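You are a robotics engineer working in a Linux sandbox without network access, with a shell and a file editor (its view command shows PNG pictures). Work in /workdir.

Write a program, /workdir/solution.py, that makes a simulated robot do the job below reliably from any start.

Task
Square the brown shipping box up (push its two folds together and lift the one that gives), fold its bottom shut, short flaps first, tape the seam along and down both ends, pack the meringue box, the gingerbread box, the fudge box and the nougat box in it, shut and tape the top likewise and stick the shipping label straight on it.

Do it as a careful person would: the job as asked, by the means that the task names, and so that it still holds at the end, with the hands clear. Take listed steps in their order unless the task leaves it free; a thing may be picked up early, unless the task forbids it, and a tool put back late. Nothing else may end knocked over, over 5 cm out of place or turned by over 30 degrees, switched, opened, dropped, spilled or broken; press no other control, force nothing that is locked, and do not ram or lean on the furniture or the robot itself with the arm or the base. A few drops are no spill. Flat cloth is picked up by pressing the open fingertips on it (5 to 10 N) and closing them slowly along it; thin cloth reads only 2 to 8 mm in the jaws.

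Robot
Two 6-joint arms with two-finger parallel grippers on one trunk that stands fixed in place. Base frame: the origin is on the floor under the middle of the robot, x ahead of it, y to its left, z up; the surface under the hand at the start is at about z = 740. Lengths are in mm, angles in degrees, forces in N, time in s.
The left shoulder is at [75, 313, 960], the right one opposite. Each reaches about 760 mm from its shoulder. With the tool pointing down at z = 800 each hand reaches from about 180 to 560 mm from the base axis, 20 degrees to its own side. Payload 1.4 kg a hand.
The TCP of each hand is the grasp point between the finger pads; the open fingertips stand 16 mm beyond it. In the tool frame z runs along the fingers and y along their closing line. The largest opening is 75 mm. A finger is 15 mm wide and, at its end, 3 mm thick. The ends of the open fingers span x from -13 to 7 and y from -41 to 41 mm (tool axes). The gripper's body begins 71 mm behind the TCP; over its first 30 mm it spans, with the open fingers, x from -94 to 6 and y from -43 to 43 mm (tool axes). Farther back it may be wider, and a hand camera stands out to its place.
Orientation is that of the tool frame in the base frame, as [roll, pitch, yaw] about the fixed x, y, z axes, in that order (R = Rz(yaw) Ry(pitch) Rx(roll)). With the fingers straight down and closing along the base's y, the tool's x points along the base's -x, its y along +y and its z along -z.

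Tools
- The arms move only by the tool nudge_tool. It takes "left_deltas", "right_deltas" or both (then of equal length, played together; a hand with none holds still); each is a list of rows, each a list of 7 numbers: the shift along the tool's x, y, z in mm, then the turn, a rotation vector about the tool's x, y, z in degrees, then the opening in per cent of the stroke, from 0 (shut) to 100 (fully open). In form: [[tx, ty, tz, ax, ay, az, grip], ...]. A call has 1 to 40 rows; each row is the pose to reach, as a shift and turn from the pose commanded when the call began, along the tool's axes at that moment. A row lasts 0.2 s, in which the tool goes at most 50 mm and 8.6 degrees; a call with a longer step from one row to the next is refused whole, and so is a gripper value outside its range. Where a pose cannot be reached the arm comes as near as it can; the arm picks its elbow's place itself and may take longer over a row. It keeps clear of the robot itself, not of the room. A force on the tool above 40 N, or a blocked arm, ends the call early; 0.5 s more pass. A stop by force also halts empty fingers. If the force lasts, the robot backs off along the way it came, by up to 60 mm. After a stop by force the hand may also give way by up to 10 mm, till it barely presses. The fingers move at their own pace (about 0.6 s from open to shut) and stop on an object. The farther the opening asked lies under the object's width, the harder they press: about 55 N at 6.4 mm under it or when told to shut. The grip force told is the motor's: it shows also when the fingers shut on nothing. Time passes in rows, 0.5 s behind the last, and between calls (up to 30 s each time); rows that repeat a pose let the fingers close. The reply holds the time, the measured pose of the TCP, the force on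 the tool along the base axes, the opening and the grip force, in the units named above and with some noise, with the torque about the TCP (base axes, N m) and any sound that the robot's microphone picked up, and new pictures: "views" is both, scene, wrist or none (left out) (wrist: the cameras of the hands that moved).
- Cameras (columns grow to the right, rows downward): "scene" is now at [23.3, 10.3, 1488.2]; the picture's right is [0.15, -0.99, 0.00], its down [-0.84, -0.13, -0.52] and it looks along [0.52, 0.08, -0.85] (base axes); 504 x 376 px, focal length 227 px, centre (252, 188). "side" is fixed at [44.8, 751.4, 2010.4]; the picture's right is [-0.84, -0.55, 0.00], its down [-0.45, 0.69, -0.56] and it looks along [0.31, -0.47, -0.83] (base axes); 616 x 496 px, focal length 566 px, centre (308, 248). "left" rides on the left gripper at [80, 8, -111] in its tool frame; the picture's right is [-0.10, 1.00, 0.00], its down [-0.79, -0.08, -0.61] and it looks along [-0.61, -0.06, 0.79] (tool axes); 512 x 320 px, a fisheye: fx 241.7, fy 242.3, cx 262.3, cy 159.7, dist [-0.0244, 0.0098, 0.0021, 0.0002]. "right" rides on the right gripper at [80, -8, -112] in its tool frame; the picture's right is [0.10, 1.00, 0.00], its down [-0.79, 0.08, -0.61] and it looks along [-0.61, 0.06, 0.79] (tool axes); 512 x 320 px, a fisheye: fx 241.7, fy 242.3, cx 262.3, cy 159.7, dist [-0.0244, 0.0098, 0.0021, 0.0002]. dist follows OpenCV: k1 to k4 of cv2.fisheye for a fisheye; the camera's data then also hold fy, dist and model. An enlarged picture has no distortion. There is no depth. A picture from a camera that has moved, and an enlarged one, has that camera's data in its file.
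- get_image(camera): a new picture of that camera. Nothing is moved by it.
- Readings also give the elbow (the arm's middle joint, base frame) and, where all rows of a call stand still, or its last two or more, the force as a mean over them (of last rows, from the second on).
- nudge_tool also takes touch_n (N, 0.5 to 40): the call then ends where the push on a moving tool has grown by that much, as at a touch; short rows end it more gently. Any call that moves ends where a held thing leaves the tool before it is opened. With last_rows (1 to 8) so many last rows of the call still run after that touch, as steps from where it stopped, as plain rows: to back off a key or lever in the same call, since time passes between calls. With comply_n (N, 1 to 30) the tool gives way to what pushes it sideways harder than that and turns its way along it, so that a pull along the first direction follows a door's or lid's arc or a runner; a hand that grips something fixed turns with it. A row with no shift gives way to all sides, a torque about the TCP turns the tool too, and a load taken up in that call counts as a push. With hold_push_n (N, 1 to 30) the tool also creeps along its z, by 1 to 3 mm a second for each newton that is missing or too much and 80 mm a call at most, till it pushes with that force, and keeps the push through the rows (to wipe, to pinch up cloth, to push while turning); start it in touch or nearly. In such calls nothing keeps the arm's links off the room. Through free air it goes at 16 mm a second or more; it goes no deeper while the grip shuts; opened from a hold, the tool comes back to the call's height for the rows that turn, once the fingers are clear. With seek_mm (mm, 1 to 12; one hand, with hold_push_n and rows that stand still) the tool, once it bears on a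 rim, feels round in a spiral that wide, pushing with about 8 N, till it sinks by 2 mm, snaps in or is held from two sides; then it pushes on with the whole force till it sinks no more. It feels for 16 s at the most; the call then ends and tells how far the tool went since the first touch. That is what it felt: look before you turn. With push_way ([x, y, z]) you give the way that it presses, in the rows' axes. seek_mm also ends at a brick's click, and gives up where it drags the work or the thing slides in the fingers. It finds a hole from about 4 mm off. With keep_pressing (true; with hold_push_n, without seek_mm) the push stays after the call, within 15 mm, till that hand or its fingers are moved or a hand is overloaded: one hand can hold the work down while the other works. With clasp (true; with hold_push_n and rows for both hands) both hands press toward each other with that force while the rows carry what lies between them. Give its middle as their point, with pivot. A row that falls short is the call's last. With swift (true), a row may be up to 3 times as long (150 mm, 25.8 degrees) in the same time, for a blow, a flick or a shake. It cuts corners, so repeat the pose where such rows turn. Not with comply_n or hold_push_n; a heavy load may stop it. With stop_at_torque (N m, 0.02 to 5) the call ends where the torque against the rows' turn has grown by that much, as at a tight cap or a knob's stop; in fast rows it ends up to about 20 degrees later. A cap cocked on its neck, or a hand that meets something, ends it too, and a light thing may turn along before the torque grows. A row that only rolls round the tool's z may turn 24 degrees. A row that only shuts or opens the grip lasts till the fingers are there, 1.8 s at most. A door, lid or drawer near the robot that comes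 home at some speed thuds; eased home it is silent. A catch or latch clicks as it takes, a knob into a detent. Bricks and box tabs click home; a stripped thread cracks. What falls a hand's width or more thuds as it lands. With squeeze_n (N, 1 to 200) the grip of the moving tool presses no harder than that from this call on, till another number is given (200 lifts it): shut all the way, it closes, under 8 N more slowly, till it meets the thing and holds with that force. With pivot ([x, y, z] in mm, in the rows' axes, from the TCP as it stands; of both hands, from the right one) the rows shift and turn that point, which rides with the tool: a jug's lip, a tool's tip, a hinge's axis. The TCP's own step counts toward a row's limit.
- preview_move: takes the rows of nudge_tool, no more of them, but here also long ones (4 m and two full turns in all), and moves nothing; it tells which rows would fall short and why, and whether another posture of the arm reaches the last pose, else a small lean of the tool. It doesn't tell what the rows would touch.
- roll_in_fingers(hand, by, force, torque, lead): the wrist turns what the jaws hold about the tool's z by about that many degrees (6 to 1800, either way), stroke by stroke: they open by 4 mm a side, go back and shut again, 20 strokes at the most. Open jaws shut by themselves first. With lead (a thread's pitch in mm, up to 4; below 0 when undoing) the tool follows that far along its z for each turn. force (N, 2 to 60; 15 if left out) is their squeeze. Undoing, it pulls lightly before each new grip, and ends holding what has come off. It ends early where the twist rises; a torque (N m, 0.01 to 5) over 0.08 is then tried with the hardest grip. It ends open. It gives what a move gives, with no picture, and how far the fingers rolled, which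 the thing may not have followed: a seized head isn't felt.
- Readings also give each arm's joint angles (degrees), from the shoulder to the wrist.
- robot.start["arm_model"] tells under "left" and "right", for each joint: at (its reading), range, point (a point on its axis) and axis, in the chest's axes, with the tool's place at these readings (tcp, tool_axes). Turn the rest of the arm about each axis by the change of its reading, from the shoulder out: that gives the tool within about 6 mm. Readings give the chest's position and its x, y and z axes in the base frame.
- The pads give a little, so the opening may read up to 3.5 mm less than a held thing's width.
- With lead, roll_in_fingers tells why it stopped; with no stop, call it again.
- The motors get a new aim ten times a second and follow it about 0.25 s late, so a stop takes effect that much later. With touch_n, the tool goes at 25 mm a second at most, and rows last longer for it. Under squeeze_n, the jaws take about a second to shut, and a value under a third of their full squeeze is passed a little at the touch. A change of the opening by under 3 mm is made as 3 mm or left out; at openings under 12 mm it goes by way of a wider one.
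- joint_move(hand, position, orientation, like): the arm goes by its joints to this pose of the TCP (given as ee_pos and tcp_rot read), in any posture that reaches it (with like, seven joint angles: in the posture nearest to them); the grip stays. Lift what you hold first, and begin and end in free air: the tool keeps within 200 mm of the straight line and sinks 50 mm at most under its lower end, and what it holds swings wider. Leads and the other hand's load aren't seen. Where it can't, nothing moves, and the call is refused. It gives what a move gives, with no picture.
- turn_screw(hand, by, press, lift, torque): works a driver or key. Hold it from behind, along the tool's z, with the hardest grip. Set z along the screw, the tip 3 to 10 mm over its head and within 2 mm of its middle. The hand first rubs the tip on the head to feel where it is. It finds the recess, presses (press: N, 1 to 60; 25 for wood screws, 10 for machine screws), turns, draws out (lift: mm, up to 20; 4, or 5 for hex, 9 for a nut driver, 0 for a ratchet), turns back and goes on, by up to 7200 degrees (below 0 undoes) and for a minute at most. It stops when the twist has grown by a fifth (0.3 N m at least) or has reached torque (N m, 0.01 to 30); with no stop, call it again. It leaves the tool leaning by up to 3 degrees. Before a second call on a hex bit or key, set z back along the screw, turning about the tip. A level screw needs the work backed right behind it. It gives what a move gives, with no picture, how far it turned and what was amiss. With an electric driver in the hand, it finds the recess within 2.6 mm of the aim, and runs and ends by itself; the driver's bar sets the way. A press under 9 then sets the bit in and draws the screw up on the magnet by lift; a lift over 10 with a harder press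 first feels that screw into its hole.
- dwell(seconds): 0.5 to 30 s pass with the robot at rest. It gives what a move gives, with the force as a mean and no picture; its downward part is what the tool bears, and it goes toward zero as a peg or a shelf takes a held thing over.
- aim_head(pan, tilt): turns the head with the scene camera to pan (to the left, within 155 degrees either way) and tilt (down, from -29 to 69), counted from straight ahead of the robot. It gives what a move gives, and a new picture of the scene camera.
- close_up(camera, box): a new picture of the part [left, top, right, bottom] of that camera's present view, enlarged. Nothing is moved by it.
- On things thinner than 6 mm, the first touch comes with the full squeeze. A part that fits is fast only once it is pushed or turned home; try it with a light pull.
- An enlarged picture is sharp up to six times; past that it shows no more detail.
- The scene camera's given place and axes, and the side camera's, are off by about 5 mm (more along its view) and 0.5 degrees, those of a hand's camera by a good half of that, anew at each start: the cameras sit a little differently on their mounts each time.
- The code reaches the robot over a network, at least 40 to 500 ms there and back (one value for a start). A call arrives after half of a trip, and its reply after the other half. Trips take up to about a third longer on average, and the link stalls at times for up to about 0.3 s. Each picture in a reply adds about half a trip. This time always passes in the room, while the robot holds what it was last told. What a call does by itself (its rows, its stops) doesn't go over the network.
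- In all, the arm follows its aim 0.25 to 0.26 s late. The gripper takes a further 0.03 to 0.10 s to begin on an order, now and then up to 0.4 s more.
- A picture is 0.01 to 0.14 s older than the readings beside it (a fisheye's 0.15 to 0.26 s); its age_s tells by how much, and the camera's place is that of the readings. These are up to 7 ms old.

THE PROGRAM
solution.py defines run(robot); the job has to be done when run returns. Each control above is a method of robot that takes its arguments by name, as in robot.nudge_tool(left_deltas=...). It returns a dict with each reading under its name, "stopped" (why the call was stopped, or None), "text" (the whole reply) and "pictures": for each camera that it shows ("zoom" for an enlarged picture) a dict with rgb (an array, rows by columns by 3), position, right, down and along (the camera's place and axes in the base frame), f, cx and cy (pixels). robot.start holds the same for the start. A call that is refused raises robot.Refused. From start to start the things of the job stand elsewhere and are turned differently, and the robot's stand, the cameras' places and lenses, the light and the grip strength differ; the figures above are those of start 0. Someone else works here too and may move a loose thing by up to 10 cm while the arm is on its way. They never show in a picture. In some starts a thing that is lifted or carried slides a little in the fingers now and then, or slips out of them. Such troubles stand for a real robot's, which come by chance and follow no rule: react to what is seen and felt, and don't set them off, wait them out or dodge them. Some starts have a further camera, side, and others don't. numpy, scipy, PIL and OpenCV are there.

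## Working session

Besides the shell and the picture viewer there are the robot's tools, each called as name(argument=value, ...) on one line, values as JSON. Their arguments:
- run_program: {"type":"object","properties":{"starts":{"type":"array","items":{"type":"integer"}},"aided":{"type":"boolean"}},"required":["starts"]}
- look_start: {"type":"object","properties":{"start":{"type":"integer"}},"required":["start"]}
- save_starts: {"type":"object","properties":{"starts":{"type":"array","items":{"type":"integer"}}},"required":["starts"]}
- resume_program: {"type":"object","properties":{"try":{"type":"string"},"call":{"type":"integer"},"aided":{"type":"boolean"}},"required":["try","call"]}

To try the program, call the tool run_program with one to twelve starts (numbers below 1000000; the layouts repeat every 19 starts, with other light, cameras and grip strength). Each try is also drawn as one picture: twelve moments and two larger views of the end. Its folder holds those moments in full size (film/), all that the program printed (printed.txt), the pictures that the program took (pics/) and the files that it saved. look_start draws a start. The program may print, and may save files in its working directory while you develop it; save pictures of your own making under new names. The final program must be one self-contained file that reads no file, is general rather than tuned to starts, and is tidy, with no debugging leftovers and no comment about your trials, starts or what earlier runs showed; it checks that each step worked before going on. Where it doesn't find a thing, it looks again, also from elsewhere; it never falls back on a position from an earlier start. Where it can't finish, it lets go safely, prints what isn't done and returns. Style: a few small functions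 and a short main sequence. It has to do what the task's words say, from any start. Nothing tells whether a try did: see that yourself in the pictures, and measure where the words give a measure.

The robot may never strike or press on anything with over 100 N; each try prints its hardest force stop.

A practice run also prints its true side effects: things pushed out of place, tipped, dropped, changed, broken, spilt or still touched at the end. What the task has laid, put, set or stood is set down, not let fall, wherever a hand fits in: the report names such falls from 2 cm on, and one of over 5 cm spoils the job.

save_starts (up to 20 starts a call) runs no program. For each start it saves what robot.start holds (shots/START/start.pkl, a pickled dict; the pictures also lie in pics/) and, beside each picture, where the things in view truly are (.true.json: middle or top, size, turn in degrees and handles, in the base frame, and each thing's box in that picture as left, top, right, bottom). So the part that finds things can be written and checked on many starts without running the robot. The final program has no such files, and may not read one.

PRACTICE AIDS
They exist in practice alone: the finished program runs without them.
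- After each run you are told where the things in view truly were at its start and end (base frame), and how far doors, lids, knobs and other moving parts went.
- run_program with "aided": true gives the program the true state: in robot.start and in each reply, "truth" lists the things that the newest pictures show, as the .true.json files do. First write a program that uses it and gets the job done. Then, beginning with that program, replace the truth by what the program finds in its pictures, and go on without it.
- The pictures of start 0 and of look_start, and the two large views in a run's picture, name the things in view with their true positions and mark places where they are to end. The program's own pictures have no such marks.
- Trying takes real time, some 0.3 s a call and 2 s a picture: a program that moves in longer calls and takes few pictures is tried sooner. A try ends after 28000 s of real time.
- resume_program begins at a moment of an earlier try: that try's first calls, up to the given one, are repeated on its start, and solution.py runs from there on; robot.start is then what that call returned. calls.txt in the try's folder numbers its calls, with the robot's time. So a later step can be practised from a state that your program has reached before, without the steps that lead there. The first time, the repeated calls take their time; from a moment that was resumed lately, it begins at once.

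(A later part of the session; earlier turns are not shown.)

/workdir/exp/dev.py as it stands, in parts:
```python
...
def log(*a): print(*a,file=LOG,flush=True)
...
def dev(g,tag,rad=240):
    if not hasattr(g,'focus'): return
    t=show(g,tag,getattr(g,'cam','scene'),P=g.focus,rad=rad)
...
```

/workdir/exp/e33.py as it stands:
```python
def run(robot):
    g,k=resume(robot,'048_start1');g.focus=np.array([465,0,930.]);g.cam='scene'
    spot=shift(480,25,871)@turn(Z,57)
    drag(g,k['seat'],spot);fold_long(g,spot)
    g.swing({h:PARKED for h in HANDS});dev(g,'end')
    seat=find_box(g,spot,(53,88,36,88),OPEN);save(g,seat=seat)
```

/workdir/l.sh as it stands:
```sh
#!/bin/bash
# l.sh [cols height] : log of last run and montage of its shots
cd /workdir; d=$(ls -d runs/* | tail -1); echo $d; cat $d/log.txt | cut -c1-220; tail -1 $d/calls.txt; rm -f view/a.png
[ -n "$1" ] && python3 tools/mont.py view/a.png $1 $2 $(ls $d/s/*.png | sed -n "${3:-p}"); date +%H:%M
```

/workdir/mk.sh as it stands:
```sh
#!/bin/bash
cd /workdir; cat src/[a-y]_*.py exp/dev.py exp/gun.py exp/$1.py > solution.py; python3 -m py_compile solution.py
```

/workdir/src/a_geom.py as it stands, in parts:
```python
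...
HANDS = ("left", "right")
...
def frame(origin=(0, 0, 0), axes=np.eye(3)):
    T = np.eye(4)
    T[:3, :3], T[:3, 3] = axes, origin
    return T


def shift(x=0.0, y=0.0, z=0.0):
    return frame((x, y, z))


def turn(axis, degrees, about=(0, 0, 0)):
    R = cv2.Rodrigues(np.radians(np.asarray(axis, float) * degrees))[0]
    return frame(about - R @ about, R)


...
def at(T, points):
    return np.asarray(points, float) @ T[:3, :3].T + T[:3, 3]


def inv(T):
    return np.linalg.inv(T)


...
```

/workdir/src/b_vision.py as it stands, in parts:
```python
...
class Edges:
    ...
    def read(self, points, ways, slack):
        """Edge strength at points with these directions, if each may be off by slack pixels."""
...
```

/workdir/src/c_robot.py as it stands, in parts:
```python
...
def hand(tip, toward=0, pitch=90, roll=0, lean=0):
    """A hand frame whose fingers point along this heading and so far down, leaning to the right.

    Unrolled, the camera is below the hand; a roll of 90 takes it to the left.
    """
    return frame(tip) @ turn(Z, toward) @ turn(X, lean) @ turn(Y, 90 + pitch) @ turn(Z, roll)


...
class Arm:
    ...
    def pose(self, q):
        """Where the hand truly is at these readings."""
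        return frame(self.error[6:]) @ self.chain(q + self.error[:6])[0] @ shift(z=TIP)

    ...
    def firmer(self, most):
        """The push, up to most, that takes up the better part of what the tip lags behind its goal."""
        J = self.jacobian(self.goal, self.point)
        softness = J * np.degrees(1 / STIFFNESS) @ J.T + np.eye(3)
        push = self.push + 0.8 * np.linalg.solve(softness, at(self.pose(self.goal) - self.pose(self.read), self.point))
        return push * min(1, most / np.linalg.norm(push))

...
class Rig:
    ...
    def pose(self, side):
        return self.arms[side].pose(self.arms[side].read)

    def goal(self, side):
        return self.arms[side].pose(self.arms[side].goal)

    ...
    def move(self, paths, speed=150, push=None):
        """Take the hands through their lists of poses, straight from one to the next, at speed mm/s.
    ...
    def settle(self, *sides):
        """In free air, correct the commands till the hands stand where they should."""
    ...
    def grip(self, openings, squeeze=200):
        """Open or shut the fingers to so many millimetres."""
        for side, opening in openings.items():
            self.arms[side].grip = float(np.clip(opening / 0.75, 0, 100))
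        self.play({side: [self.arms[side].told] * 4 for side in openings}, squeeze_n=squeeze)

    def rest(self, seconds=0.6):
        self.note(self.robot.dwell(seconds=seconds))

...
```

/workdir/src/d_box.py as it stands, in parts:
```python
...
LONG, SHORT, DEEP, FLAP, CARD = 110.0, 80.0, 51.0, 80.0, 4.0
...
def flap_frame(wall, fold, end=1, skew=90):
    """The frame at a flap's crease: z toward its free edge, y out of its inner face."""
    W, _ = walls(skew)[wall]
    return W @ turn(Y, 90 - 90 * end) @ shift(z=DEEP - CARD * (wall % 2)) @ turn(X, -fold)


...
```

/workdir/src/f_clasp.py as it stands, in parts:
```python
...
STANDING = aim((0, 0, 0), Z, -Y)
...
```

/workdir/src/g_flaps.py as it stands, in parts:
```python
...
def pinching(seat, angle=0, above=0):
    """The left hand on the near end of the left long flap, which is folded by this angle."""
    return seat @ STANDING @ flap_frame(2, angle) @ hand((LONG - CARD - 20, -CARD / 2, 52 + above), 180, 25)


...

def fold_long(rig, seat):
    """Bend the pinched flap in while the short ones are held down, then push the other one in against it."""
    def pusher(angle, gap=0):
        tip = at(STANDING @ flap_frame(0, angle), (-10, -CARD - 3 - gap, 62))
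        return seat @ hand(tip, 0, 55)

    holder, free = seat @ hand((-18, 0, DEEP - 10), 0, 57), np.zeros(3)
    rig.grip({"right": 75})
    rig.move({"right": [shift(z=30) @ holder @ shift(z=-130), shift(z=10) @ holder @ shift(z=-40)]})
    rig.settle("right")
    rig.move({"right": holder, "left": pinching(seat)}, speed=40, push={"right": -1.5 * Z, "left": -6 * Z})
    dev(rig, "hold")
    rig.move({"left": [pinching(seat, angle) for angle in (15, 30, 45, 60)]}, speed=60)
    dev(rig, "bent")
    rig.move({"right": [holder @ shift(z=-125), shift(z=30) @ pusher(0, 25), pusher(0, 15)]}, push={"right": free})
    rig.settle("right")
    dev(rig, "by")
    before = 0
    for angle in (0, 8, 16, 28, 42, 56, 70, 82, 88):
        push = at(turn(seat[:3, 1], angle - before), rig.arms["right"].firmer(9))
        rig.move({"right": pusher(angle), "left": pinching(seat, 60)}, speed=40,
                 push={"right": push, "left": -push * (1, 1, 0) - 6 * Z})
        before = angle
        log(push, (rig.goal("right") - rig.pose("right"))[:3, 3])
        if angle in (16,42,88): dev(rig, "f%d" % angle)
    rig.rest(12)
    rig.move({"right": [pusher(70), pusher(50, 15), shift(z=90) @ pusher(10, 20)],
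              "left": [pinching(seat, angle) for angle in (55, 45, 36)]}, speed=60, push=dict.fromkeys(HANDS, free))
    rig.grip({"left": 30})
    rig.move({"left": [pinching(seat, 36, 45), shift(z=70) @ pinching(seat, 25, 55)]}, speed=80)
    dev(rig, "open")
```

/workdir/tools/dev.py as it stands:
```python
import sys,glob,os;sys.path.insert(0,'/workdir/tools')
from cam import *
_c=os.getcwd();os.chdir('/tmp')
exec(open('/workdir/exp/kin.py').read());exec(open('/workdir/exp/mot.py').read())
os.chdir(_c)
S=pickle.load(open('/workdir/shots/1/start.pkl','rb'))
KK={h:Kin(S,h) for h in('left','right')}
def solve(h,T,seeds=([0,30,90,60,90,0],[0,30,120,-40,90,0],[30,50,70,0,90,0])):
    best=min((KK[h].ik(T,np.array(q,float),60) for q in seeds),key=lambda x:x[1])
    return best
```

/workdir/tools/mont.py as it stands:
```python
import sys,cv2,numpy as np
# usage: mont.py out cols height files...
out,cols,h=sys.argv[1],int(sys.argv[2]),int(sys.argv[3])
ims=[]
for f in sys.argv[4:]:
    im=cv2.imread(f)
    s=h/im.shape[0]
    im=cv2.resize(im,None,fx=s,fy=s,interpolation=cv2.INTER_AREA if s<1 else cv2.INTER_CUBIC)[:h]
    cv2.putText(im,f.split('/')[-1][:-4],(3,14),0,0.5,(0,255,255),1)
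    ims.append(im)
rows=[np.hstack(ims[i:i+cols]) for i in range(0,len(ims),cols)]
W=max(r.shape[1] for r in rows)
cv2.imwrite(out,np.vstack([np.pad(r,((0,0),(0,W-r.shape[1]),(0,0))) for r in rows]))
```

```bash
cd /workdir; cat exp/e8.py exp/e18.py exp/e20.py exp/e21.py exp/e26.py exp/e27.py; cat runs/065_start1/log.txt | cut -c1-260
```

```text
def run(robot):
    g=Rig(robot);g.side=robot.start['pictures'].get('side')
    for h in HANDS: g.anchor(h)
    g.swing({h:PARKED for h in HANDS})
    g.camera=g.note(robot.aim_head(pan=0,tilt=55))['pictures']['scene']
    B=box_blocks(skew=2);L=block_edges(B)
    T,s=locate(Edges(g.look((430,-30,TABLE),300)),L,aim((400,-30,TABLE+6.8),-X,-Y),(170,0,170,0,45,0),B);log(T[:3,3],s)
    p=g.look(T[:3,3],165)
    T2,s=locate(Edges(p),L,T,(12,18,12,1,1,1),B);log(T2[:3,3],rotvec(inv(T)@T2),s)
    g.camera_error=shift(z=TABLE+6.8-T2[2,3]);T2=g.camera_error@T2
    V={}
    for h in HANDS:
        V[h]=show_fingers(g,h);fit_arm(g.arms[h],V[h])
    z=[g.look([470,y,750],250) for y in(350,0,-350)]
    pickle.dump((V,robot.start,p,z),open('out.pkl','wb'))
    g.rest();save(g,box=T2)
def run(robot):
    g,k=resume(robot,'017_start1');B=k['box'];c=B[:3,3];F=shift(c[0],c[1],TABLE)@turn(Z,heading(B[:3,0])+90);g.focus=c+70*Z
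    g.grip({'left':0})
    prise(g,F)
    g.swing({'left':PARKED});dev(g,'after')
    F=find_flat(g,F,200,(50,15))
    erect(g,F)
    g.swing({h:PARKED for h in HANDS});g.rest(5);dev(g,'end');save(g,bench=F)
def run(robot):
    g,k=resume(robot,'042_start1');F=k['bench'];g.focus=np.array([450,20,880.]);g.cam='side'
    B=box_blocks(skew=93)
    T,s=locate(Edges(g.look((460,20,820),190)),block_edges(B),F@shift(y=-66)@lying(93),(50,0,50,0,15,0),B);log(T[:3,3],s)
    seat=frame(T[:3,3])@turn(Z,heading(T[:3,0])+90)
    upend(g,seat@shift(-33),shift(475,0,TABLE+164)@turn(Z,22),185)
    g.swing({h:PARKED for h in HANDS});g.cam='scene';dev(g,'end');save(g)
def run(robot):
    g,k=resume(robot,'046_start1');g.focus=np.array([465,0,930.]);g.cam='scene'
    seat=find_box(g,shift(475,0,TABLE+131)@turn(Z,22),OPEN,OPEN)
    fold_short(g,seat)
    g.swing({h:PARKED for h in HANDS});dev(g,'end')
    seat=find_box(g,seat,(0,90,0,90),OPEN);save(g,seat=seat)
def gunlog(g,tag,rad=200):
    t=show(g,tag,'scene',P=g.focus,rad=rad);u=t.get('red tape gun')
def run(robot):
    g,k=resume(robot,'052_start1');g.focus=np.array([440,-220,780.]);g.cam='scene';g.watch='red tape gun'
    G=find_gun(g,shift(385,-220,GUN_LEVEL),(30,30,0,0,0,15))
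    A=hand((38,0,-10),0,72)
    g.grip({'right':50})
    g.move({'right':[shift(z=150)@G@A,shift(z=45)@G@A]});g.settle('right');gunlog(g,'over')
    g.move({'right':G@A},speed=50);g.settle('right');g.grip({'right':0});gunlog(g,'grip');st(g,'right')
    g.move({'right':shift(z=30)@G@A},speed=40,push={'right':3*Z});g.rest(1);gunlog(g,'lift');st(g,'right');find_gun(g,g.pose('right')@inv(locals().get('B',A)),(6,6,6,6,15,5))
    g.move({'right':shift(z=60)@G@A},speed=40);g.rest(5);gunlog(g,'lift');st(g,'right');find_gun(g,g.pose('right')@inv(locals().get('B',A)),(6,6,6,6,15,5))
    g.move({'right':shift(z=50)@G@A},speed=40);g.rest(5);gunlog(g,'lift');st(g,'right');find_gun(g,g.pose('right')@inv(locals().get('B',A)),(6,6,6,6,15,5))
    P=shift(300,-190,769)@turn(Z,-46)@shift(-45)
    g.move({'right':[shift(-40,-10,55)@G@A,shift(z=55)@P@A]},speed=60);gunlog(g,'carried');st(g,'right')
    g.move({'right':shift(z=-2)@P@A},speed=30,push={'right':np.zeros(3)});g.rest(1);gunlog(g,'down');st(g,'right')
    g.grip({'right':50});g.move({'right':shift(z=90)@P@A});g.swing({'right':PARKED});P=find_gun(g,P,(20,20,0,0,0,10));gunlog(g,'free')
    B=hand((45,0,-10),0,85,180)
    log(g.arms['right'].solve(P@B),g.arms['right'].solve(shift(z=90)@P@B))
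    g.swing({'right':g.arms['right'].solve(shift(z=110)@P@B)[0]})
    g.move({'right':shift(z=45)@P@B});g.settle('right');gunlog(g,'over')
    g.move({'right':P@B},speed=50);g.settle('right');g.grip({'right':0});gunlog(g,'grip')
    g.move({'right':shift(z=50)@P@B},speed=40,push={'right':3*Z});g.rest(1);gunlog(g,'lift');st(g,'right');find_gun(g,g.pose('right')@inv(locals().get('B',A)),(6,6,6,6,15,5))
    save(g,seat=k['seat'],B=B,P=P,home=G)
def gun_at(S,s,z,e): return S@frame((s,0,z),np.array([[-cos(e),0,-sin(e)],[-sin(e),0,cos(e)],[0,1,0]]).T)@frame(-ROLLER)
def two(g,tag,P=None):
    P=g.focus if P is None else P
    show(g,tag,'scene',P=P,rad=170);show(g,tag+'S','side',P=P,rad=200)
def run(robot):
    g,k=resume(robot,'054_start1');g.focus=np.array([470,-30,930.]);g.cam='scene'
    seat,B=k['seat'],k['B'];a=g.arms['right']
    a.load=(at(inv(B),(100,8,0)),4.5);a.point=at(inv(B),ROLLER)
    S=seat@shift(z=DEEP+CARD)@turn(Z,90)
    KEY=[(-165,40,97),(-150,-55,97),(-126,-55,97),(-126,12,97),(-60,12,70),(122,12,35),(126,-55,35),(126,-55,55)]
    for key in KEY: log(key,a.solve(gun_at(S,*key)@B),a.strain(gun_at(S,*key)@B))
    g.move({'right':shift(z=200)@k['P']@B},push={'right':np.zeros(3)})
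    g.move({'right':gun_at(S,-200,60,97)@B},speed=100);g.settle('right');g.rest();two(g,'ready')
    log('told-read',a.told-a.read,'give',a.give(a.goal),'bias',a.bias,'lead',a.lead)
    T=find_gun(g,g.pose('right')@inv(B),(8,8,8,5,5,5))
    H=seat@hand((0,72,DEEP+CARD),-90,45)
    g.grip({'left':66})
    g.move({'left':[shift(z=130)@H,shift(z=75)@H]});g.settle('left')
    g.move({'left':shift(z=45)@H},speed=40)
    g.move({'left':shift(z=20)@H},speed=40,push={'left':-10*Z});dev(g,'half')
    g.arms['left'].grip=60
    g.move({'left':H},speed=30,push={'left':-15*Z});g.rest(5);st(g,'left');two(g,'shut')
    g.move({'right':gun_at(S,-150,-55,97)@B},speed=60);g.settle('right');two(g,'by',at(S,(-130,0,-20)))
    T=find_gun(g,g.pose('right')@inv(B),(8,8,8,5,5,5))
    save(g,seat=seat,B=B,P=k['P'],home=k['home'],S=S,H=H)
pinch | btf=1 bw=90 lbf=81 lw=90 rbf=81 rw=90 | in [479.0, 7.0, 916.0] -71.0 | box [401.0, -20.0, 871.0] 90 | tips [516.4 110.3 975. ] [ 245.6 -497.3 1001.6]
moved | btf=1 bw=92 lbf=81 lw=88 rbf=81 rw=88 | in [485.0, 32.0, 917.0] -33.0 | box [440.0, -36.0, 871.0] 90 | tips [450.9 138.6 975.8] [ 244.4 -497.4 1000.7]
hold | bbf=1 bw=91 ftf=1 lbf=86 lw=89 rbf=85 rw=89 | in [486.0, 30.0, 916.0] -34.0 | box [440.0, -37.0, 871.0] 90 | tips [450.2 138.2 973.3] [466.    4.3 924.5]
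bent | bbf=60 bw=92 fbf=1 ftf=1 lbf=90 lw=88 rbf=89 rw=88 | in [489.0, 28.0, 916.0] -34.0 | box [444.0, -40.0, 871.0] 90 | tips [425.4  99.8 947.4] [470.3   6.6 919.3]
by | bbf=60 btf=1 bw=92 fbf=-1 lbf=87 lw=88 rbf=89 rw=88 | in [489.0, 28.0, 916.0] -34.0 | box [444.0, -40.0, 871.0] 90 | tips [425.1  99.8 946.9] [416.4 -54.7 984. ]
[-0.1 -0.1  0.1] [1.9 3.4 1.7]
[0.2 0.4 0. ] [3.9 6.5 4. ]
[ 0.7  1.2 -0.1] [8.7 9.6 6.1]
f16 | bbf=61 btf=2 bw=92 fbf=4 lbf=87 lw=88 rbf=89 rw=88 | in [490.0, 31.0, 916.0] -33.0 | box [446.0, -38.0, 872.0] 90 | tips [425.4 100.  946.7] [425.  -37.5 977.4]
[ 1.7  2.5 -0.7] [12.3 14.1  2.7]
[ 3.3  4.2 -3. ] [12.  16.3 15.8]
f42 | bbf=62 bw=92 fbf=15 ftf=-1 lbf=87 lw=88 rbf=89 rw=88 | in [495.0, 42.0, 917.0] -30.0 | box [454.0, -28.0, 872.0] 90 | tips [426.3 107.4 945.5] [435.8 -22.6 957. ]
[ 4.1  5.4 -3.7] [16.3 20.5 13.9]
[ 4.6  6.  -4.9] [13.2 16.2 10.1]
[ 4.4  5.6 -5.5] [15.5 20.3 -0.8]
[ 4.4  5.4 -5.7] [13.9 19.4 -5.2]
f88 | bbf=63 bw=90 fbf=53 ftf=-3 lbf=88 lw=90 rbf=88 rw=90 | in [498.0, 45.0, 916.0] -30.0 | box [457.0, -26.0, 871.0] 90 | tips [425.9 110.1 944.3] [447.8  -4.3 936.3]
open | bbf=36 bw=90 fbf=30 ftf=1 lbf=85 lw=90 rbf=86 rw=90 | in [490.0, 26.0, 916.0] -34.0 | box [445.0, -42.0, 871.0] 90 | tips [ 428.4   98.8 1098.2] [ 420.6  -47.8 1068.4]
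end |  | in [490.0, 26.0, 916.0] -34.0 | box [445.0, -42.0, 871.0] 90 | tips [ 257.5  473.  1002.5] [ 254.2 -501.9 1002.2]
box 90 [478.3  22.6 871. ] 55.8 0.43
box 86 [477.1  21.3 871. ] 56.6 0.41
box 94 [478.4  21.2 871. ] 54.6 0.38
```

View /workdir/view/a.png

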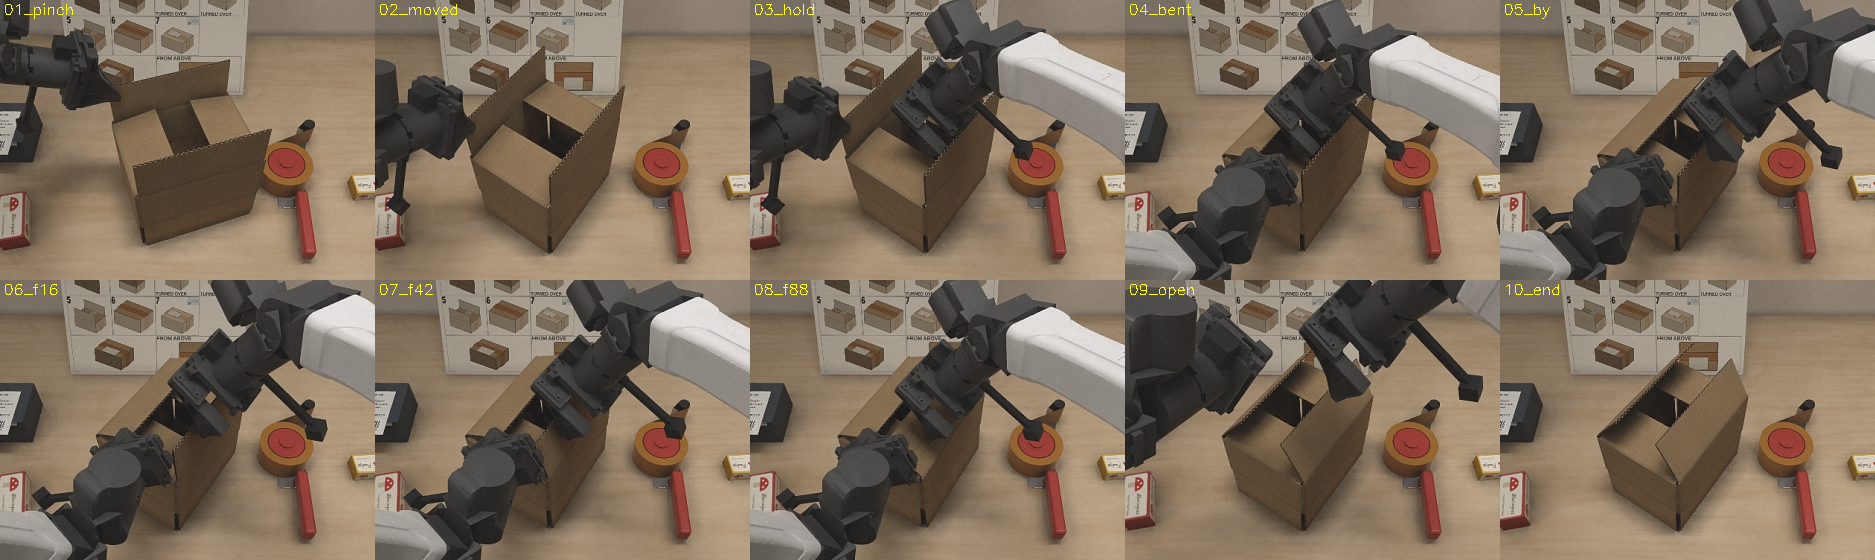

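```bash
cd /workdir; python3 - <<'E'
import re
s=open('src/g_flaps.py').read()
a=s.index("    before = 0\n    for angle in (0, 8");b=s.index("    rig.rest(12)")
s=s[:a]+'''    left, right = rig.arms.values()
    left.point = at(inv(pinching(seat, 60)) @ seat, (SHORT, 0, DEEP))
    for before, angle in zip((0, 0, 8, 16, 28, 42, 56, 70, 82, 90), (0, 8, 16, 28, 42, 56, 70, 82, 90, 90)):
        push = at(turn(seat[:3, 1], angle - before), right.firmer(12))
        slid = frame(at(rig.pose("left") - rig.goal("left"), left.point) * (1, 1, 0))
        rig.move({"right": slid @ pusher(angle), "left": pinching(seat, 60)}, speed=40,
                 push={"right": push, "left": (left.firmer(14) + right.push - push) * (1, 1, 0) - 3 * Z})
        log(push, left.push, slid[:3, 3], (rig.goal("right") - rig.pose("right"))[:3, 3])
        if angle in (16,42,70,90): dev(rig, "f%d" % angle)
    left.point = np.zeros(3)
'''+s[b:]
open('src/g_flaps.py','w').write(s)
E
./mk.sh e33
```

```text
(no output)
```

resume_program(try="048_start1", call=214, aided=true)

```text
start 1: the program ran to its end; ended at 524 s after 59 calls; force stops 0; side effects: none; picture: runs/066_start1/film.png
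truly, at the start (base frame, mm): meringue box middle [409.0, 337.0, 761.0], turned -169.0 degrees; brown shipping box inside top [433.0, 180.0, 823.0], turned -90.0 degrees; gingerbread box middle [401.0, 509.0, 757.0], turned -46.0 degrees; fudge box middle [491.0, -370.0, 755.0], turned 93.0 degrees; nougat box middle [379.0, -408.0, 754.0], turned 130.0 degrees; shipping label middle [583.0, 400.0, 815.0], turned -90.0 degrees; short toadstool stem middle [448.0, -570.0, 777.0], turned -90.0 degrees; tall toadstool stem middle [498.0, -620.0, 788.0], turned -90.0 degrees; chocolate fir middle [548.0, -570.0, 795.0], turned -90.0 degrees; red tape gun middle [486.0, -204.0, 769.0], turned -2.0 degrees; short toadstool stem middle [448.0, -670.0, 777.0], turned -90.0 degrees; chocolate fir middle [548.0, -620.0, 795.0], turned -90.0 degrees; cake pillar middle [598.0, -570.0, 801.0], turned -90.0 degrees; drying block middle [523.0, -645.0, 754.0], turned -90.0 degrees; chocolate fir middle [548.0, -670.0, 795.0], turned -90.0 degrees; cake pillar middle [598.0, -620.0, 801.0], turned -90.0 degrees
truly, at the end (base frame, mm): brown shipping box middle [447.0, -36.0, 871.0], turned -32.0 degrees; meringue box middle [409.0, 338.0, 761.0], turned -168.0 degrees; brown shipping box inside top [490.0, 34.0, 916.0], turned -32.0 degrees; gingerbread box middle [401.0, 509.0, 757.0], turned -46.0 degrees; fudge box middle [491.0, -370.0, 755.0], turned 93.0 degrees; nougat box middle [379.0, -408.0, 754.0], turned 130.0 degrees; shipping label middle [583.0, 400.0, 815.0], turned -90.0 degrees; short toadstool stem middle [448.0, -570.0, 777.0], turned -90.0 degrees; short toadstool stem middle [448.0, -670.0, 777.0], turned -90.0 degrees; tall toadstool stem middle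 [498.0, -620.0, 788.0], turned -90.0 degrees; chocolate fir middle [548.0, -570.0, 795.0], turned -90.0 degrees; chocolate fir middle [548.0, -620.0, 795.0], turned -90.0 degrees; drying block middle [523.0, -645.0, 754.0], turned -90.0 degrees; chocolate fir middle [548.0, -670.0, 795.0], turned -90.0 degrees; cake pillar middle [598.0, -570.0, 801.0], turned -90.0 degrees; cake pillar middle [598.0, -620.0, 801.0], turned -90.0 degrees
truly, parts that move: brown shipping box back bottom flap turns from 90 (shut) to 0 (open) degrees: 0.4 at the start, -1.4 to 62.3 on the way, 35.3 at the end; brown shipping box left bottom flap turns from 90 (shut) to 0 (open) degrees: 80.8 at the start, 80.7 to 87 on the way, 82.9 at the end; brown shipping box left wall turns from 90 (shut) to 0 (open) degrees: 89.9 at the start, 87.6 to 89.9 on the way, 88 at the end; brown shipping box back wall turns from 90 (shut) to 0 (open) degrees: 90.1 at the start, 90.1 to 92.4 on the way, 92 at the end; brown shipping box front bottom flap turns from 90 (shut) to 0 (open) degrees: 0.5 at the start, -1.4 to 13.6 on the way, 1.5 at the end; brown shipping box right bottom flap turns from 90 (shut) to 0 (open) degrees: 80.9 at the start, 80.7 to 89 on the way, 88.3 at the end; brown shipping box left top flap turns from 90 (shut) to 0 (open) degrees: 0 at the start, 0 to 0 on the way, 0 at the end; brown shipping box back top flap turns from 90 (shut) to 0 (open) degrees: 1.1 at the start, 0.3 to 10.8 on the way, 0.3 at the end
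```

```bash
cd /workdir; ./l.sh 5 260 6,12p | tail -n +6
```

```text
by | bbf=61 btf=1 bw=92 fbf=-1 lbf=87 lw=88 rbf=89 rw=88 | in [487.0, 30.0, 916.0] -34.0 | box [441.0, -38.0, 871.0] 90 | tips [424.9 100.  946. ] [416.4 -55.  981.8]
[-0.2 -0.1  0.4] [ 0.8  0.4 -3. ] [-2.9 -4.  -0. ] [ 0.   1.8 -3.6]
[ 0.1  0.3 -0.3] [ 1.1  0.1 -3. ] [-2.3 -2.3 -0. ] [3.3 5.7 1.5]
[ 0.5  1.  -0.7] [ 1.2 -0.5 -3. ] [-2.3 -1.8 -0. ] [5.9 9.  2.4]
f16 | bbf=61 btf=2 bw=92 fbf=3 lbf=87 lw=88 rbf=89 rw=88 | in [488.0, 33.0, 916.0] -33.0 | box [443.0, -35.0, 872.0] 90 | tips [425.2 102.4 947.2] [425.5 -38.8 981.1]
[ 1.2  2.1 -1.7] [ 1.2 -1.6 -3. ] [-2.3 -0.3 -0. ] [ 9.9 14.5  0.6]
[ 2.5  3.7 -4. ] [ 0.4 -3.7 -3. ] [-1.1  6.5 -0. ] [12.8 24.2 -7. ]
f42 | bbf=61 btf=6 bw=92 fbf=3 lbf=87 lw=88 rbf=89 rw=88 | in [495.0, 50.0, 916.0] -30.0 | box [455.0, -21.0, 872.0] 90 | tips [428.1 113.5 946.8] [434.  -23.9 979.8]
[ 4.1  6.1 -9. ] [-1.3 -7.1 -3. ] [ 0.9 15.3 -0. ] [ 17.6  37.8 -15.8]
[  3.6   5.4 -10.1] [-1.3 -7.6 -3. ] [ 2.  17.6 -0. ] [ 21.3  43.9 -23.4]
f70 | bbf=61 btf=10 bw=92 fbf=4 lbf=87 lw=88 rbf=89 rw=88 | in [499.0, 59.0, 915.0] -28.0 | box [461.0, -13.0, 871.0] 90 | tips [430.3 118.  946.4] [439.3 -16.1 973.2]
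[  3.6   5.2 -10.2] [-2.2 -8.8 -3. ] [ 3.3 20.9 -0. ] [ 23.8  49.  -34.7]
STOP stopped in row 4 (right hand): the arm was blocked; the commanded pose is now the measured one []
[ 4.   5.6 -9.9] [0. 0. 0.] [ 3.9 22.1 -0. ] [ 0.2  1.2 -1. ]
f90 | bbf=61 btf=9 bw=92 fbf=4 lbf=87 lw=88 rbf=89 rw=88 | in [502.0, 63.0, 916.0] -28.0 | box [464.0, -10.0, 872.0] 90 | tips [433.4 127.6 947.9] [443.  -17.  978.7]
[ 0.1  0.2 -0.2] [-0.2 -0.3 -3. ] [0.3 1.3 0. ] [19.  23.1  2. ]
f90 | bbf=62 bw=92 fbf=13 ftf=-2 lbf=87 lw=88 rbf=89 rw=88 | in [505.0, 73.0, 916.0] -25.0 | box [470.0, -1.0, 871.0] 90 | tips [430.6 131.9 946.6] [443.1  -6.5 927. ]
open | bbf=35 bw=92 fbf=2 lbf=83 lw=88 rbf=88 rw=88 | in [490.0, 34.0, 916.0] -32.0 | box [447.0, -36.0, 871.0] 90 | tips [ 429.9  101.  1092.8] [ 419.5  -48.9 1072.9]
end |  | in [490.0, 34.0, 916.0] -32.0 | box [447.0, -36.0, 871.0] 90 | tips [255.  475.2 999. ] [ 253.6 -502.6 1002.3]
box 90 [479.7  28.5 871. ] 57.3 0.39
box 86 [479.9  27.8 871. ] 57.8 0.44
box 94 [481.2  28.  871. ] 55.5 0.33
273 523.5 s close_up
10:46
```

View /workdir/view/a.png

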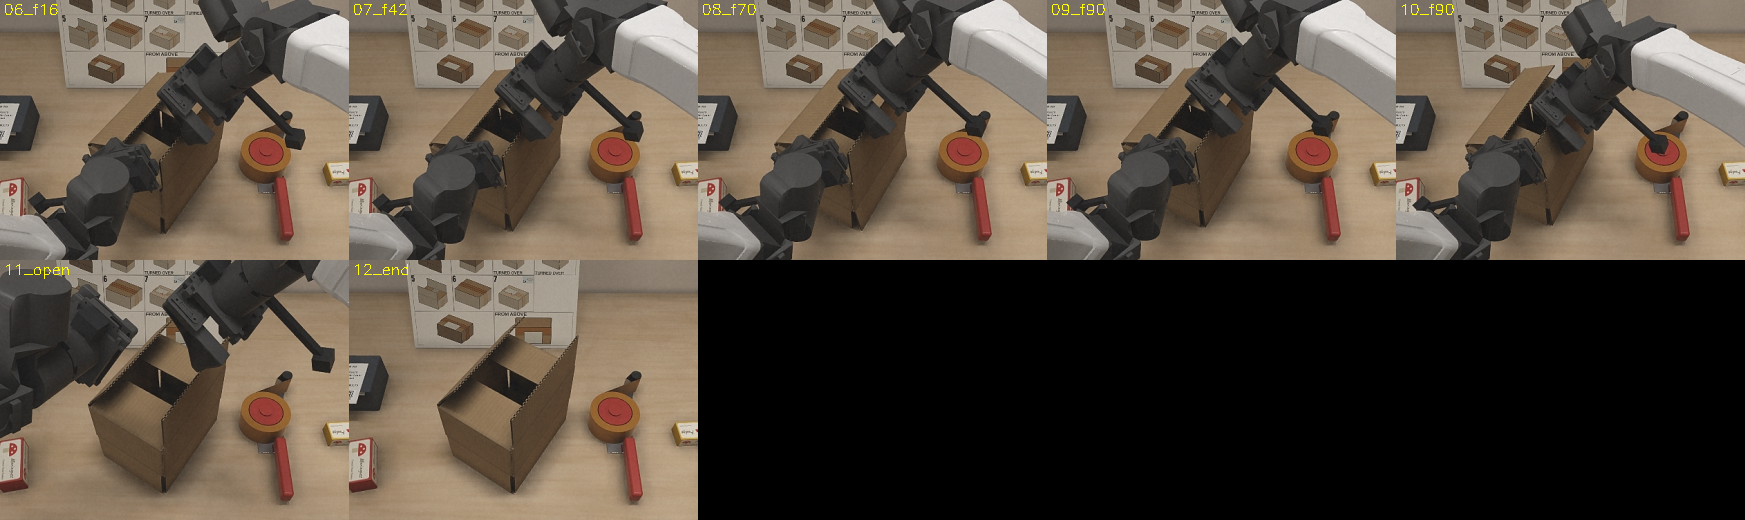

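```bash
cd /workdir
python3 - <<'E'
s=open('src/g_flaps.py').read()
a=s.index("def fold_long")
s=s[:a]+'''def on_flap(seat, wall, angle, along, radius, attitude, gap=0):
    """A hand in this attitude with its tip on a flap's outer face."""
    return seat @ frame(at(STANDING @ flap_frame(wall, angle), (along, -CARD - 2 - gap, radius))) @ attitude


def fold_long(rig, seat):
    """Bend the pinched flap in while the short ones are held down, press it flat, then push the other one in."""
    far = lambda angle, gap=0: on_flap(seat, 2, angle, 68, 56, hand((0, 0, 0), -90, 42, lean=-20), gap)
    near = lambda angle, gap=0: on_flap(seat, 0, angle, 25, 62, hand((0, 0, 0), 0, 52), gap)
    holder, free = seat @ hand((-18, 0, DEEP - 10), 0, 57), np.zeros(3)
    rig.grip({"right": 75})
    rig.move({"right": [shift(z=30) @ holder @ shift(z=-130), shift(z=10) @ holder @ shift(z=-40)]})
    rig.settle("right")
    rig.move({"right": holder, "left": pinching(seat)}, speed=40, push={"right": -1.5 * Z, "left": -6 * Z})
    dev(rig, "hold")
    rig.move({"left": [pinching(seat, angle) for angle in (15, 30, 45, 60)]}, speed=60)
    rig.rest(5)
    dev(rig, "bent")
    rig.move({"left": [pinching(seat, angle) for angle in (45, 33)]}, speed=60, push={"left": free})
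    rig.grip({"left": 30})
    rig.move({"left": shift(z=10) @ frame(40 * seat[:3, 1]) @ pinching(seat, 33)}, speed=80)
    dev(rig, "out")
    rig.grip({"left": 0})
    rig.move({"left": [frame(60 * seat[:3, 1]) @ far(30, 25), far(30, 15)]})
    rig.settle("left")
    dev(rig, "by")
    for angle, across, down in ((35, 1, 1), (45, 3, 5), (55, 3, 7), (70, 1.5, 9), (90, 0, 15)):
        rig.move({"left": far(angle)}, speed=40, push={"left": -across * seat[:3, 0] - down * Z})
        dev(rig, "far%d" % angle)
    rig.move({"right": [holder @ shift(z=-125), shift(z=30) @ near(0, 25), near(0, 15)]}, push={"right": free})
    rig.grip({"right": 0})
    rig.settle("right")
    dev(rig, "by")
    angles = (0, 0, 8, 16, 28, 42, 56, 70, 82, 90, 90)
    for before, angle in zip(angles, angles[1:]):
        push = at(turn(seat[:3, 1], 0.6 * (angle - before)), rig.arms["right"].firmer(10))
        rig.move({"right": near(angle)}, speed=40, push={"right": push})
        log(push, (rig.goal("right") - rig.pose("right"))[:3, 3])
        if angle in (16,42,70,90): dev(rig, "f%d" % angle)
    rig.rest(12)
    rig.move({"right": [near(75), near(55, 10), shift(z=70) @ near(20, 20)],
              "left": [far(75), far(55, 10), shift(z=70) @ far(20, 20)]}, speed=60, push=dict.fromkeys(HANDS, free))
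    dev(rig, "open")
'''
open('src/g_flaps.py','w').write(s)
E
sed -i 's/(53,88,36,88)/(54,88,54,88)/' exp/e33.py; ./mk.sh e33
```

```text
(no output)
```

resume_program(try="048_start1", call=214, aided=true)

```text
start 1: the program ran to its end; ended at 547 s after 74 calls; force stops 0; side effects: none; picture: runs/067_start1/film.png
truly, at the start (base frame, mm): meringue box middle [409.0, 337.0, 761.0], turned -169.0 degrees; brown shipping box inside top [433.0, 180.0, 823.0], turned -90.0 degrees; gingerbread box middle [401.0, 509.0, 757.0], turned -46.0 degrees; fudge box middle [491.0, -370.0, 755.0], turned 93.0 degrees; nougat box middle [379.0, -408.0, 754.0], turned 130.0 degrees; shipping label middle [583.0, 400.0, 815.0], turned -90.0 degrees; short toadstool stem middle [448.0, -570.0, 777.0], turned -90.0 degrees; tall toadstool stem middle [498.0, -620.0, 788.0], turned -90.0 degrees; chocolate fir middle [548.0, -570.0, 795.0], turned -90.0 degrees; red tape gun middle [486.0, -204.0, 769.0], turned -2.0 degrees; short toadstool stem middle [448.0, -670.0, 777.0], turned -90.0 degrees; chocolate fir middle [548.0, -620.0, 795.0], turned -90.0 degrees; cake pillar middle [598.0, -570.0, 801.0], turned -90.0 degrees; drying block middle [523.0, -645.0, 754.0], turned -90.0 degrees; chocolate fir middle [548.0, -670.0, 795.0], turned -90.0 degrees; cake pillar middle [598.0, -620.0, 801.0], turned -90.0 degrees
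truly, at the end (base frame, mm): brown shipping box middle [516.0, -15.0, 871.0], turned -2.0 degrees; meringue box middle [409.0, 338.0, 761.0], turned -168.0 degrees; brown shipping box inside top [519.0, 67.0, 916.0], turned -2.0 degrees; gingerbread box middle [401.0, 509.0, 757.0], turned -46.0 degrees; fudge box middle [491.0, -370.0, 755.0], turned 93.0 degrees; nougat box middle [379.0, -408.0, 754.0], turned 130.0 degrees; shipping label middle [583.0, 400.0, 815.0], turned -90.0 degrees; short toadstool stem middle [448.0, -570.0, 777.0], turned -90.0 degrees; short toadstool stem middle [448.0, -670.0, 777.0], turned -90.0 degrees; tall toadstool stem middle [498.0, -620.0, 788.0], turned -90.0 degrees; chocolate fir middle [548.0, -570.0, 795.0], turned -90.0 degrees; chocolate fir middle [548.0, -620.0, 795.0], turned -90.0 degrees; drying block middle [523.0, -645.0, 754.0], turned -90.0 degrees; chocolate fir middle [548.0, -670.0, 795.0], turned -90.0 degrees; cake pillar middle [598.0, -570.0, 801.0], turned -90.0 degrees; cake pillar middle [598.0, -620.0, 801.0], turned -90.0 degrees
truly, parts that move: brown shipping box back bottom flap turns from 90 (shut) to 0 (open) degrees: 0.4 at the start, -1.2 to 90.3 on the way, 53 at the end; brown shipping box left bottom flap turns from 90 (shut) to 0 (open) degrees: 80.8 at the start, 80.7 to 93.3 on the way, 86.7 at the end; brown shipping box left wall turns from 90 (shut) to 0 (open) degrees: 89.9 at the start, 87.6 to 89.9 on the way, 87.6 at the end; brown shipping box back wall turns from 90 (shut) to 0 (open) degrees: 90.1 at the start, 90.1 to 92.4 on the way, 92.4 at the end; brown shipping box front bottom flap turns from 90 (shut) to 0 (open) degrees: 0.5 at the start, -3.4 to 7.9 on the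 way, 1.4 at the end; brown shipping box right bottom flap turns from 90 (shut) to 0 (open) degrees: 80.9 at the start, 80.7 to 92.2 on the way, 88.8 at the end; brown shipping box left top flap turns from 90 (shut) to 0 (open) degrees: 0 at the start, 0 to 2.9 on the way, 2.9 at the end; brown shipping box back top flap turns from 90 (shut) to 0 (open) degrees: 1.1 at the start, -1.7 to 18.1 on the way, 8.3 at the end
```

```bash
cd /workdir; ./l.sh 5 260 '4,6p;9p;11,13p;15p;17p;19p' | tail -n +4
```

```text
hold | bbf=1 bw=91 ftf=1 lbf=86 lw=89 rbf=85 rw=89 | in [487.0, 32.0, 916.0] -34.0 | box [441.0, -36.0, 871.0] 90 | tips [450.  139.3 971.6] [466.7   5.9 924.8]
bent | bbf=60 bw=92 ftf=1 lbf=90 lw=88 rbf=89 rw=88 | in [488.0, 31.0, 916.0] -33.0 | box [443.0, -38.0, 871.0] 90 | tips [425.3 101.5 946.3] [469.9   8.3 919.2]
out | bbf=33 bw=92 lbf=91 lw=88 rbf=90 rw=88 | in [488.0, 31.0, 916.0] -33.0 | box [443.0, -38.0, 871.0] 90 | tips [405.1 133.3 986.9] [470.5   8.  918.4]
by | bbf=33 bw=92 lbf=92 lw=88 rbf=91 rw=88 | in [488.0, 31.0, 916.0] -33.0 | box [443.0, -38.0, 871.0] 90 | tips [462.1 120.2 981.2] [470.    8.8 918. ]
far35 | bbf=35 bw=92 lbf=92 lw=88 rbf=91 rw=88 | in [488.0, 31.0, 916.0] -33.0 | box [443.0, -38.0, 871.0] 90 | tips [453.3 108.  968.5] [470.    8.8 918. ]
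far45 | bbf=40 bw=92 ftf=1 lbf=92 lw=88 rbf=91 rw=88 | in [477.0, 21.0, 916.0] -23.0 | box [445.0, -54.0, 871.0] 90 | tips [436.   98.7 948.7] [469.7   8.2 916.9]
far55 | bbf=47 bw=92 ftf=2 lbf=92 lw=88 rbf=91 rw=88 | in [477.0, 20.0, 916.0] -23.0 | box [445.0, -55.0, 871.0] 90 | tips [433.6  94.8 945.1] [469.7   8.2 916.9]
far70 | bbf=60 bw=92 ftf=2 lbf=92 lw=88 rbf=91 rw=88 | in [477.0, 20.0, 916.0] -23.0 | box [445.0, -55.0, 871.0] 90 | tips [432.2  91.4 938.5] [469.7   8.2 916.9]
far90 | bbf=64 bw=92 ftf=2 lbf=93 lw=88 rbf=92 rw=88 | in [477.0, 19.0, 916.0] -23.0 | box [444.0, -56.0, 871.0] 90 | tips [431.   89.3 930.3] [468.5   5.2 915.6]
by | bbf=90 btf=-2 bw=92 fbf=1 lbf=90 lw=88 rbf=90 rw=88 | in [477.0, 18.0, 916.0] -23.0 | box [444.0, -57.0, 871.0] 90 | tips [433.4  82.  921.6] [445.6 -72.2 982.2]
[-0.1 -0.3  0.3] [2.2 8.2 2.8]
[0.3 0.9 0.2] [1.7 8.9 1.8]
[ 0.7  2.2 -0.3] [6.  6.  3.7]
f16 | bbf=90 btf=7 bw=92 fbf=8 lbf=90 lw=88 rbf=90 rw=88 | in [482.0, 31.0, 916.0] -23.0 | box [450.0, -45.0, 871.0] 90 | tips [438.5  84.5 921.5] [457.6 -52.2 979.6]
[ 1.5  3.  -0.8] [3.4 1.4 3. ]
[ 1.8  3.  -1.1] [-1.7  1.   2.1]
f42 | bbf=90 btf=18 bw=92 fbf=6 lbf=90 ltf=2 lw=88 rbf=90 rw=88 | in [500.0, 58.0, 914.0] -16.0 | box [477.0, -22.0, 871.0] 91 | tips [439.   84.5 919.2] [479.3 -25.7 970.1]
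[ 1.4  2.9 -1.2] [-1.3  3.9  3.3]
[ 1.   3.1 -1.3] [-2.1  4.1  2.5]
f70 | bbf=90 btf=18 bw=92 fbf=6 lbf=90 ltf=3 lw=88 rbf=90 rw=88 | in [512.0, 73.0, 914.0] -6.0 | box [503.0, -9.0, 871.0] 91 | tips [439.3  83.6 919.7] [490.2 -12.7 946.3]
[ 0.7  3.3 -1.5] [-4.9  4.7 -3.1]
[ 0.2  3.8 -2.1] [-5.5  3.  -2.5]
f90 | bbf=90 bw=92 fbf=7 lbf=90 ltf=3 lw=88 rbf=90 rw=88 | in [517.0, 81.0, 914.0] -2.0 | box [514.0, -2.0, 871.0] 91 | tips [439.6  83.5 920. ] [496.7  -6.7 930.5]
[-0.3  4.2 -2.3] [-5.8  2.8 -2.2]
f90 | bbf=90 bw=92 fbf=8 lbf=90 ltf=3 lw=88 rbf=90 rw=88 | in [517.0, 81.0, 914.0] -2.0 | box [514.0, -2.0, 872.0] 91 | tips [439.6  83.5 920. ] [497.   -6.5 930.2]
open | bbf=53 btf=8 bw=92 fbf=1 lbf=87 lw=88 rbf=89 rw=88 | in [519.0, 67.0, 916.0] -2.0 | box [516.0, -15.0, 871.0] 90 | tips [ 471.3  131.  1058.1] [ 459.1  -52.8 1054.9]
end |  | in [519.0, 67.0, 916.0] -2.0 | box [516.0, -15.0, 871.0] 90 | tips [ 254.9  472.9 1000.8] [ 251.5 -497.5 1001.4]
box 90 [502.8  33.5 871. ] 74.6 0.19
box 86 [499.1  31.1 871. ] 72.7 0.18
box 94 [504.5  37.6 871. ] 74.7 0.22
288 547.1 s close_up
10:53
```

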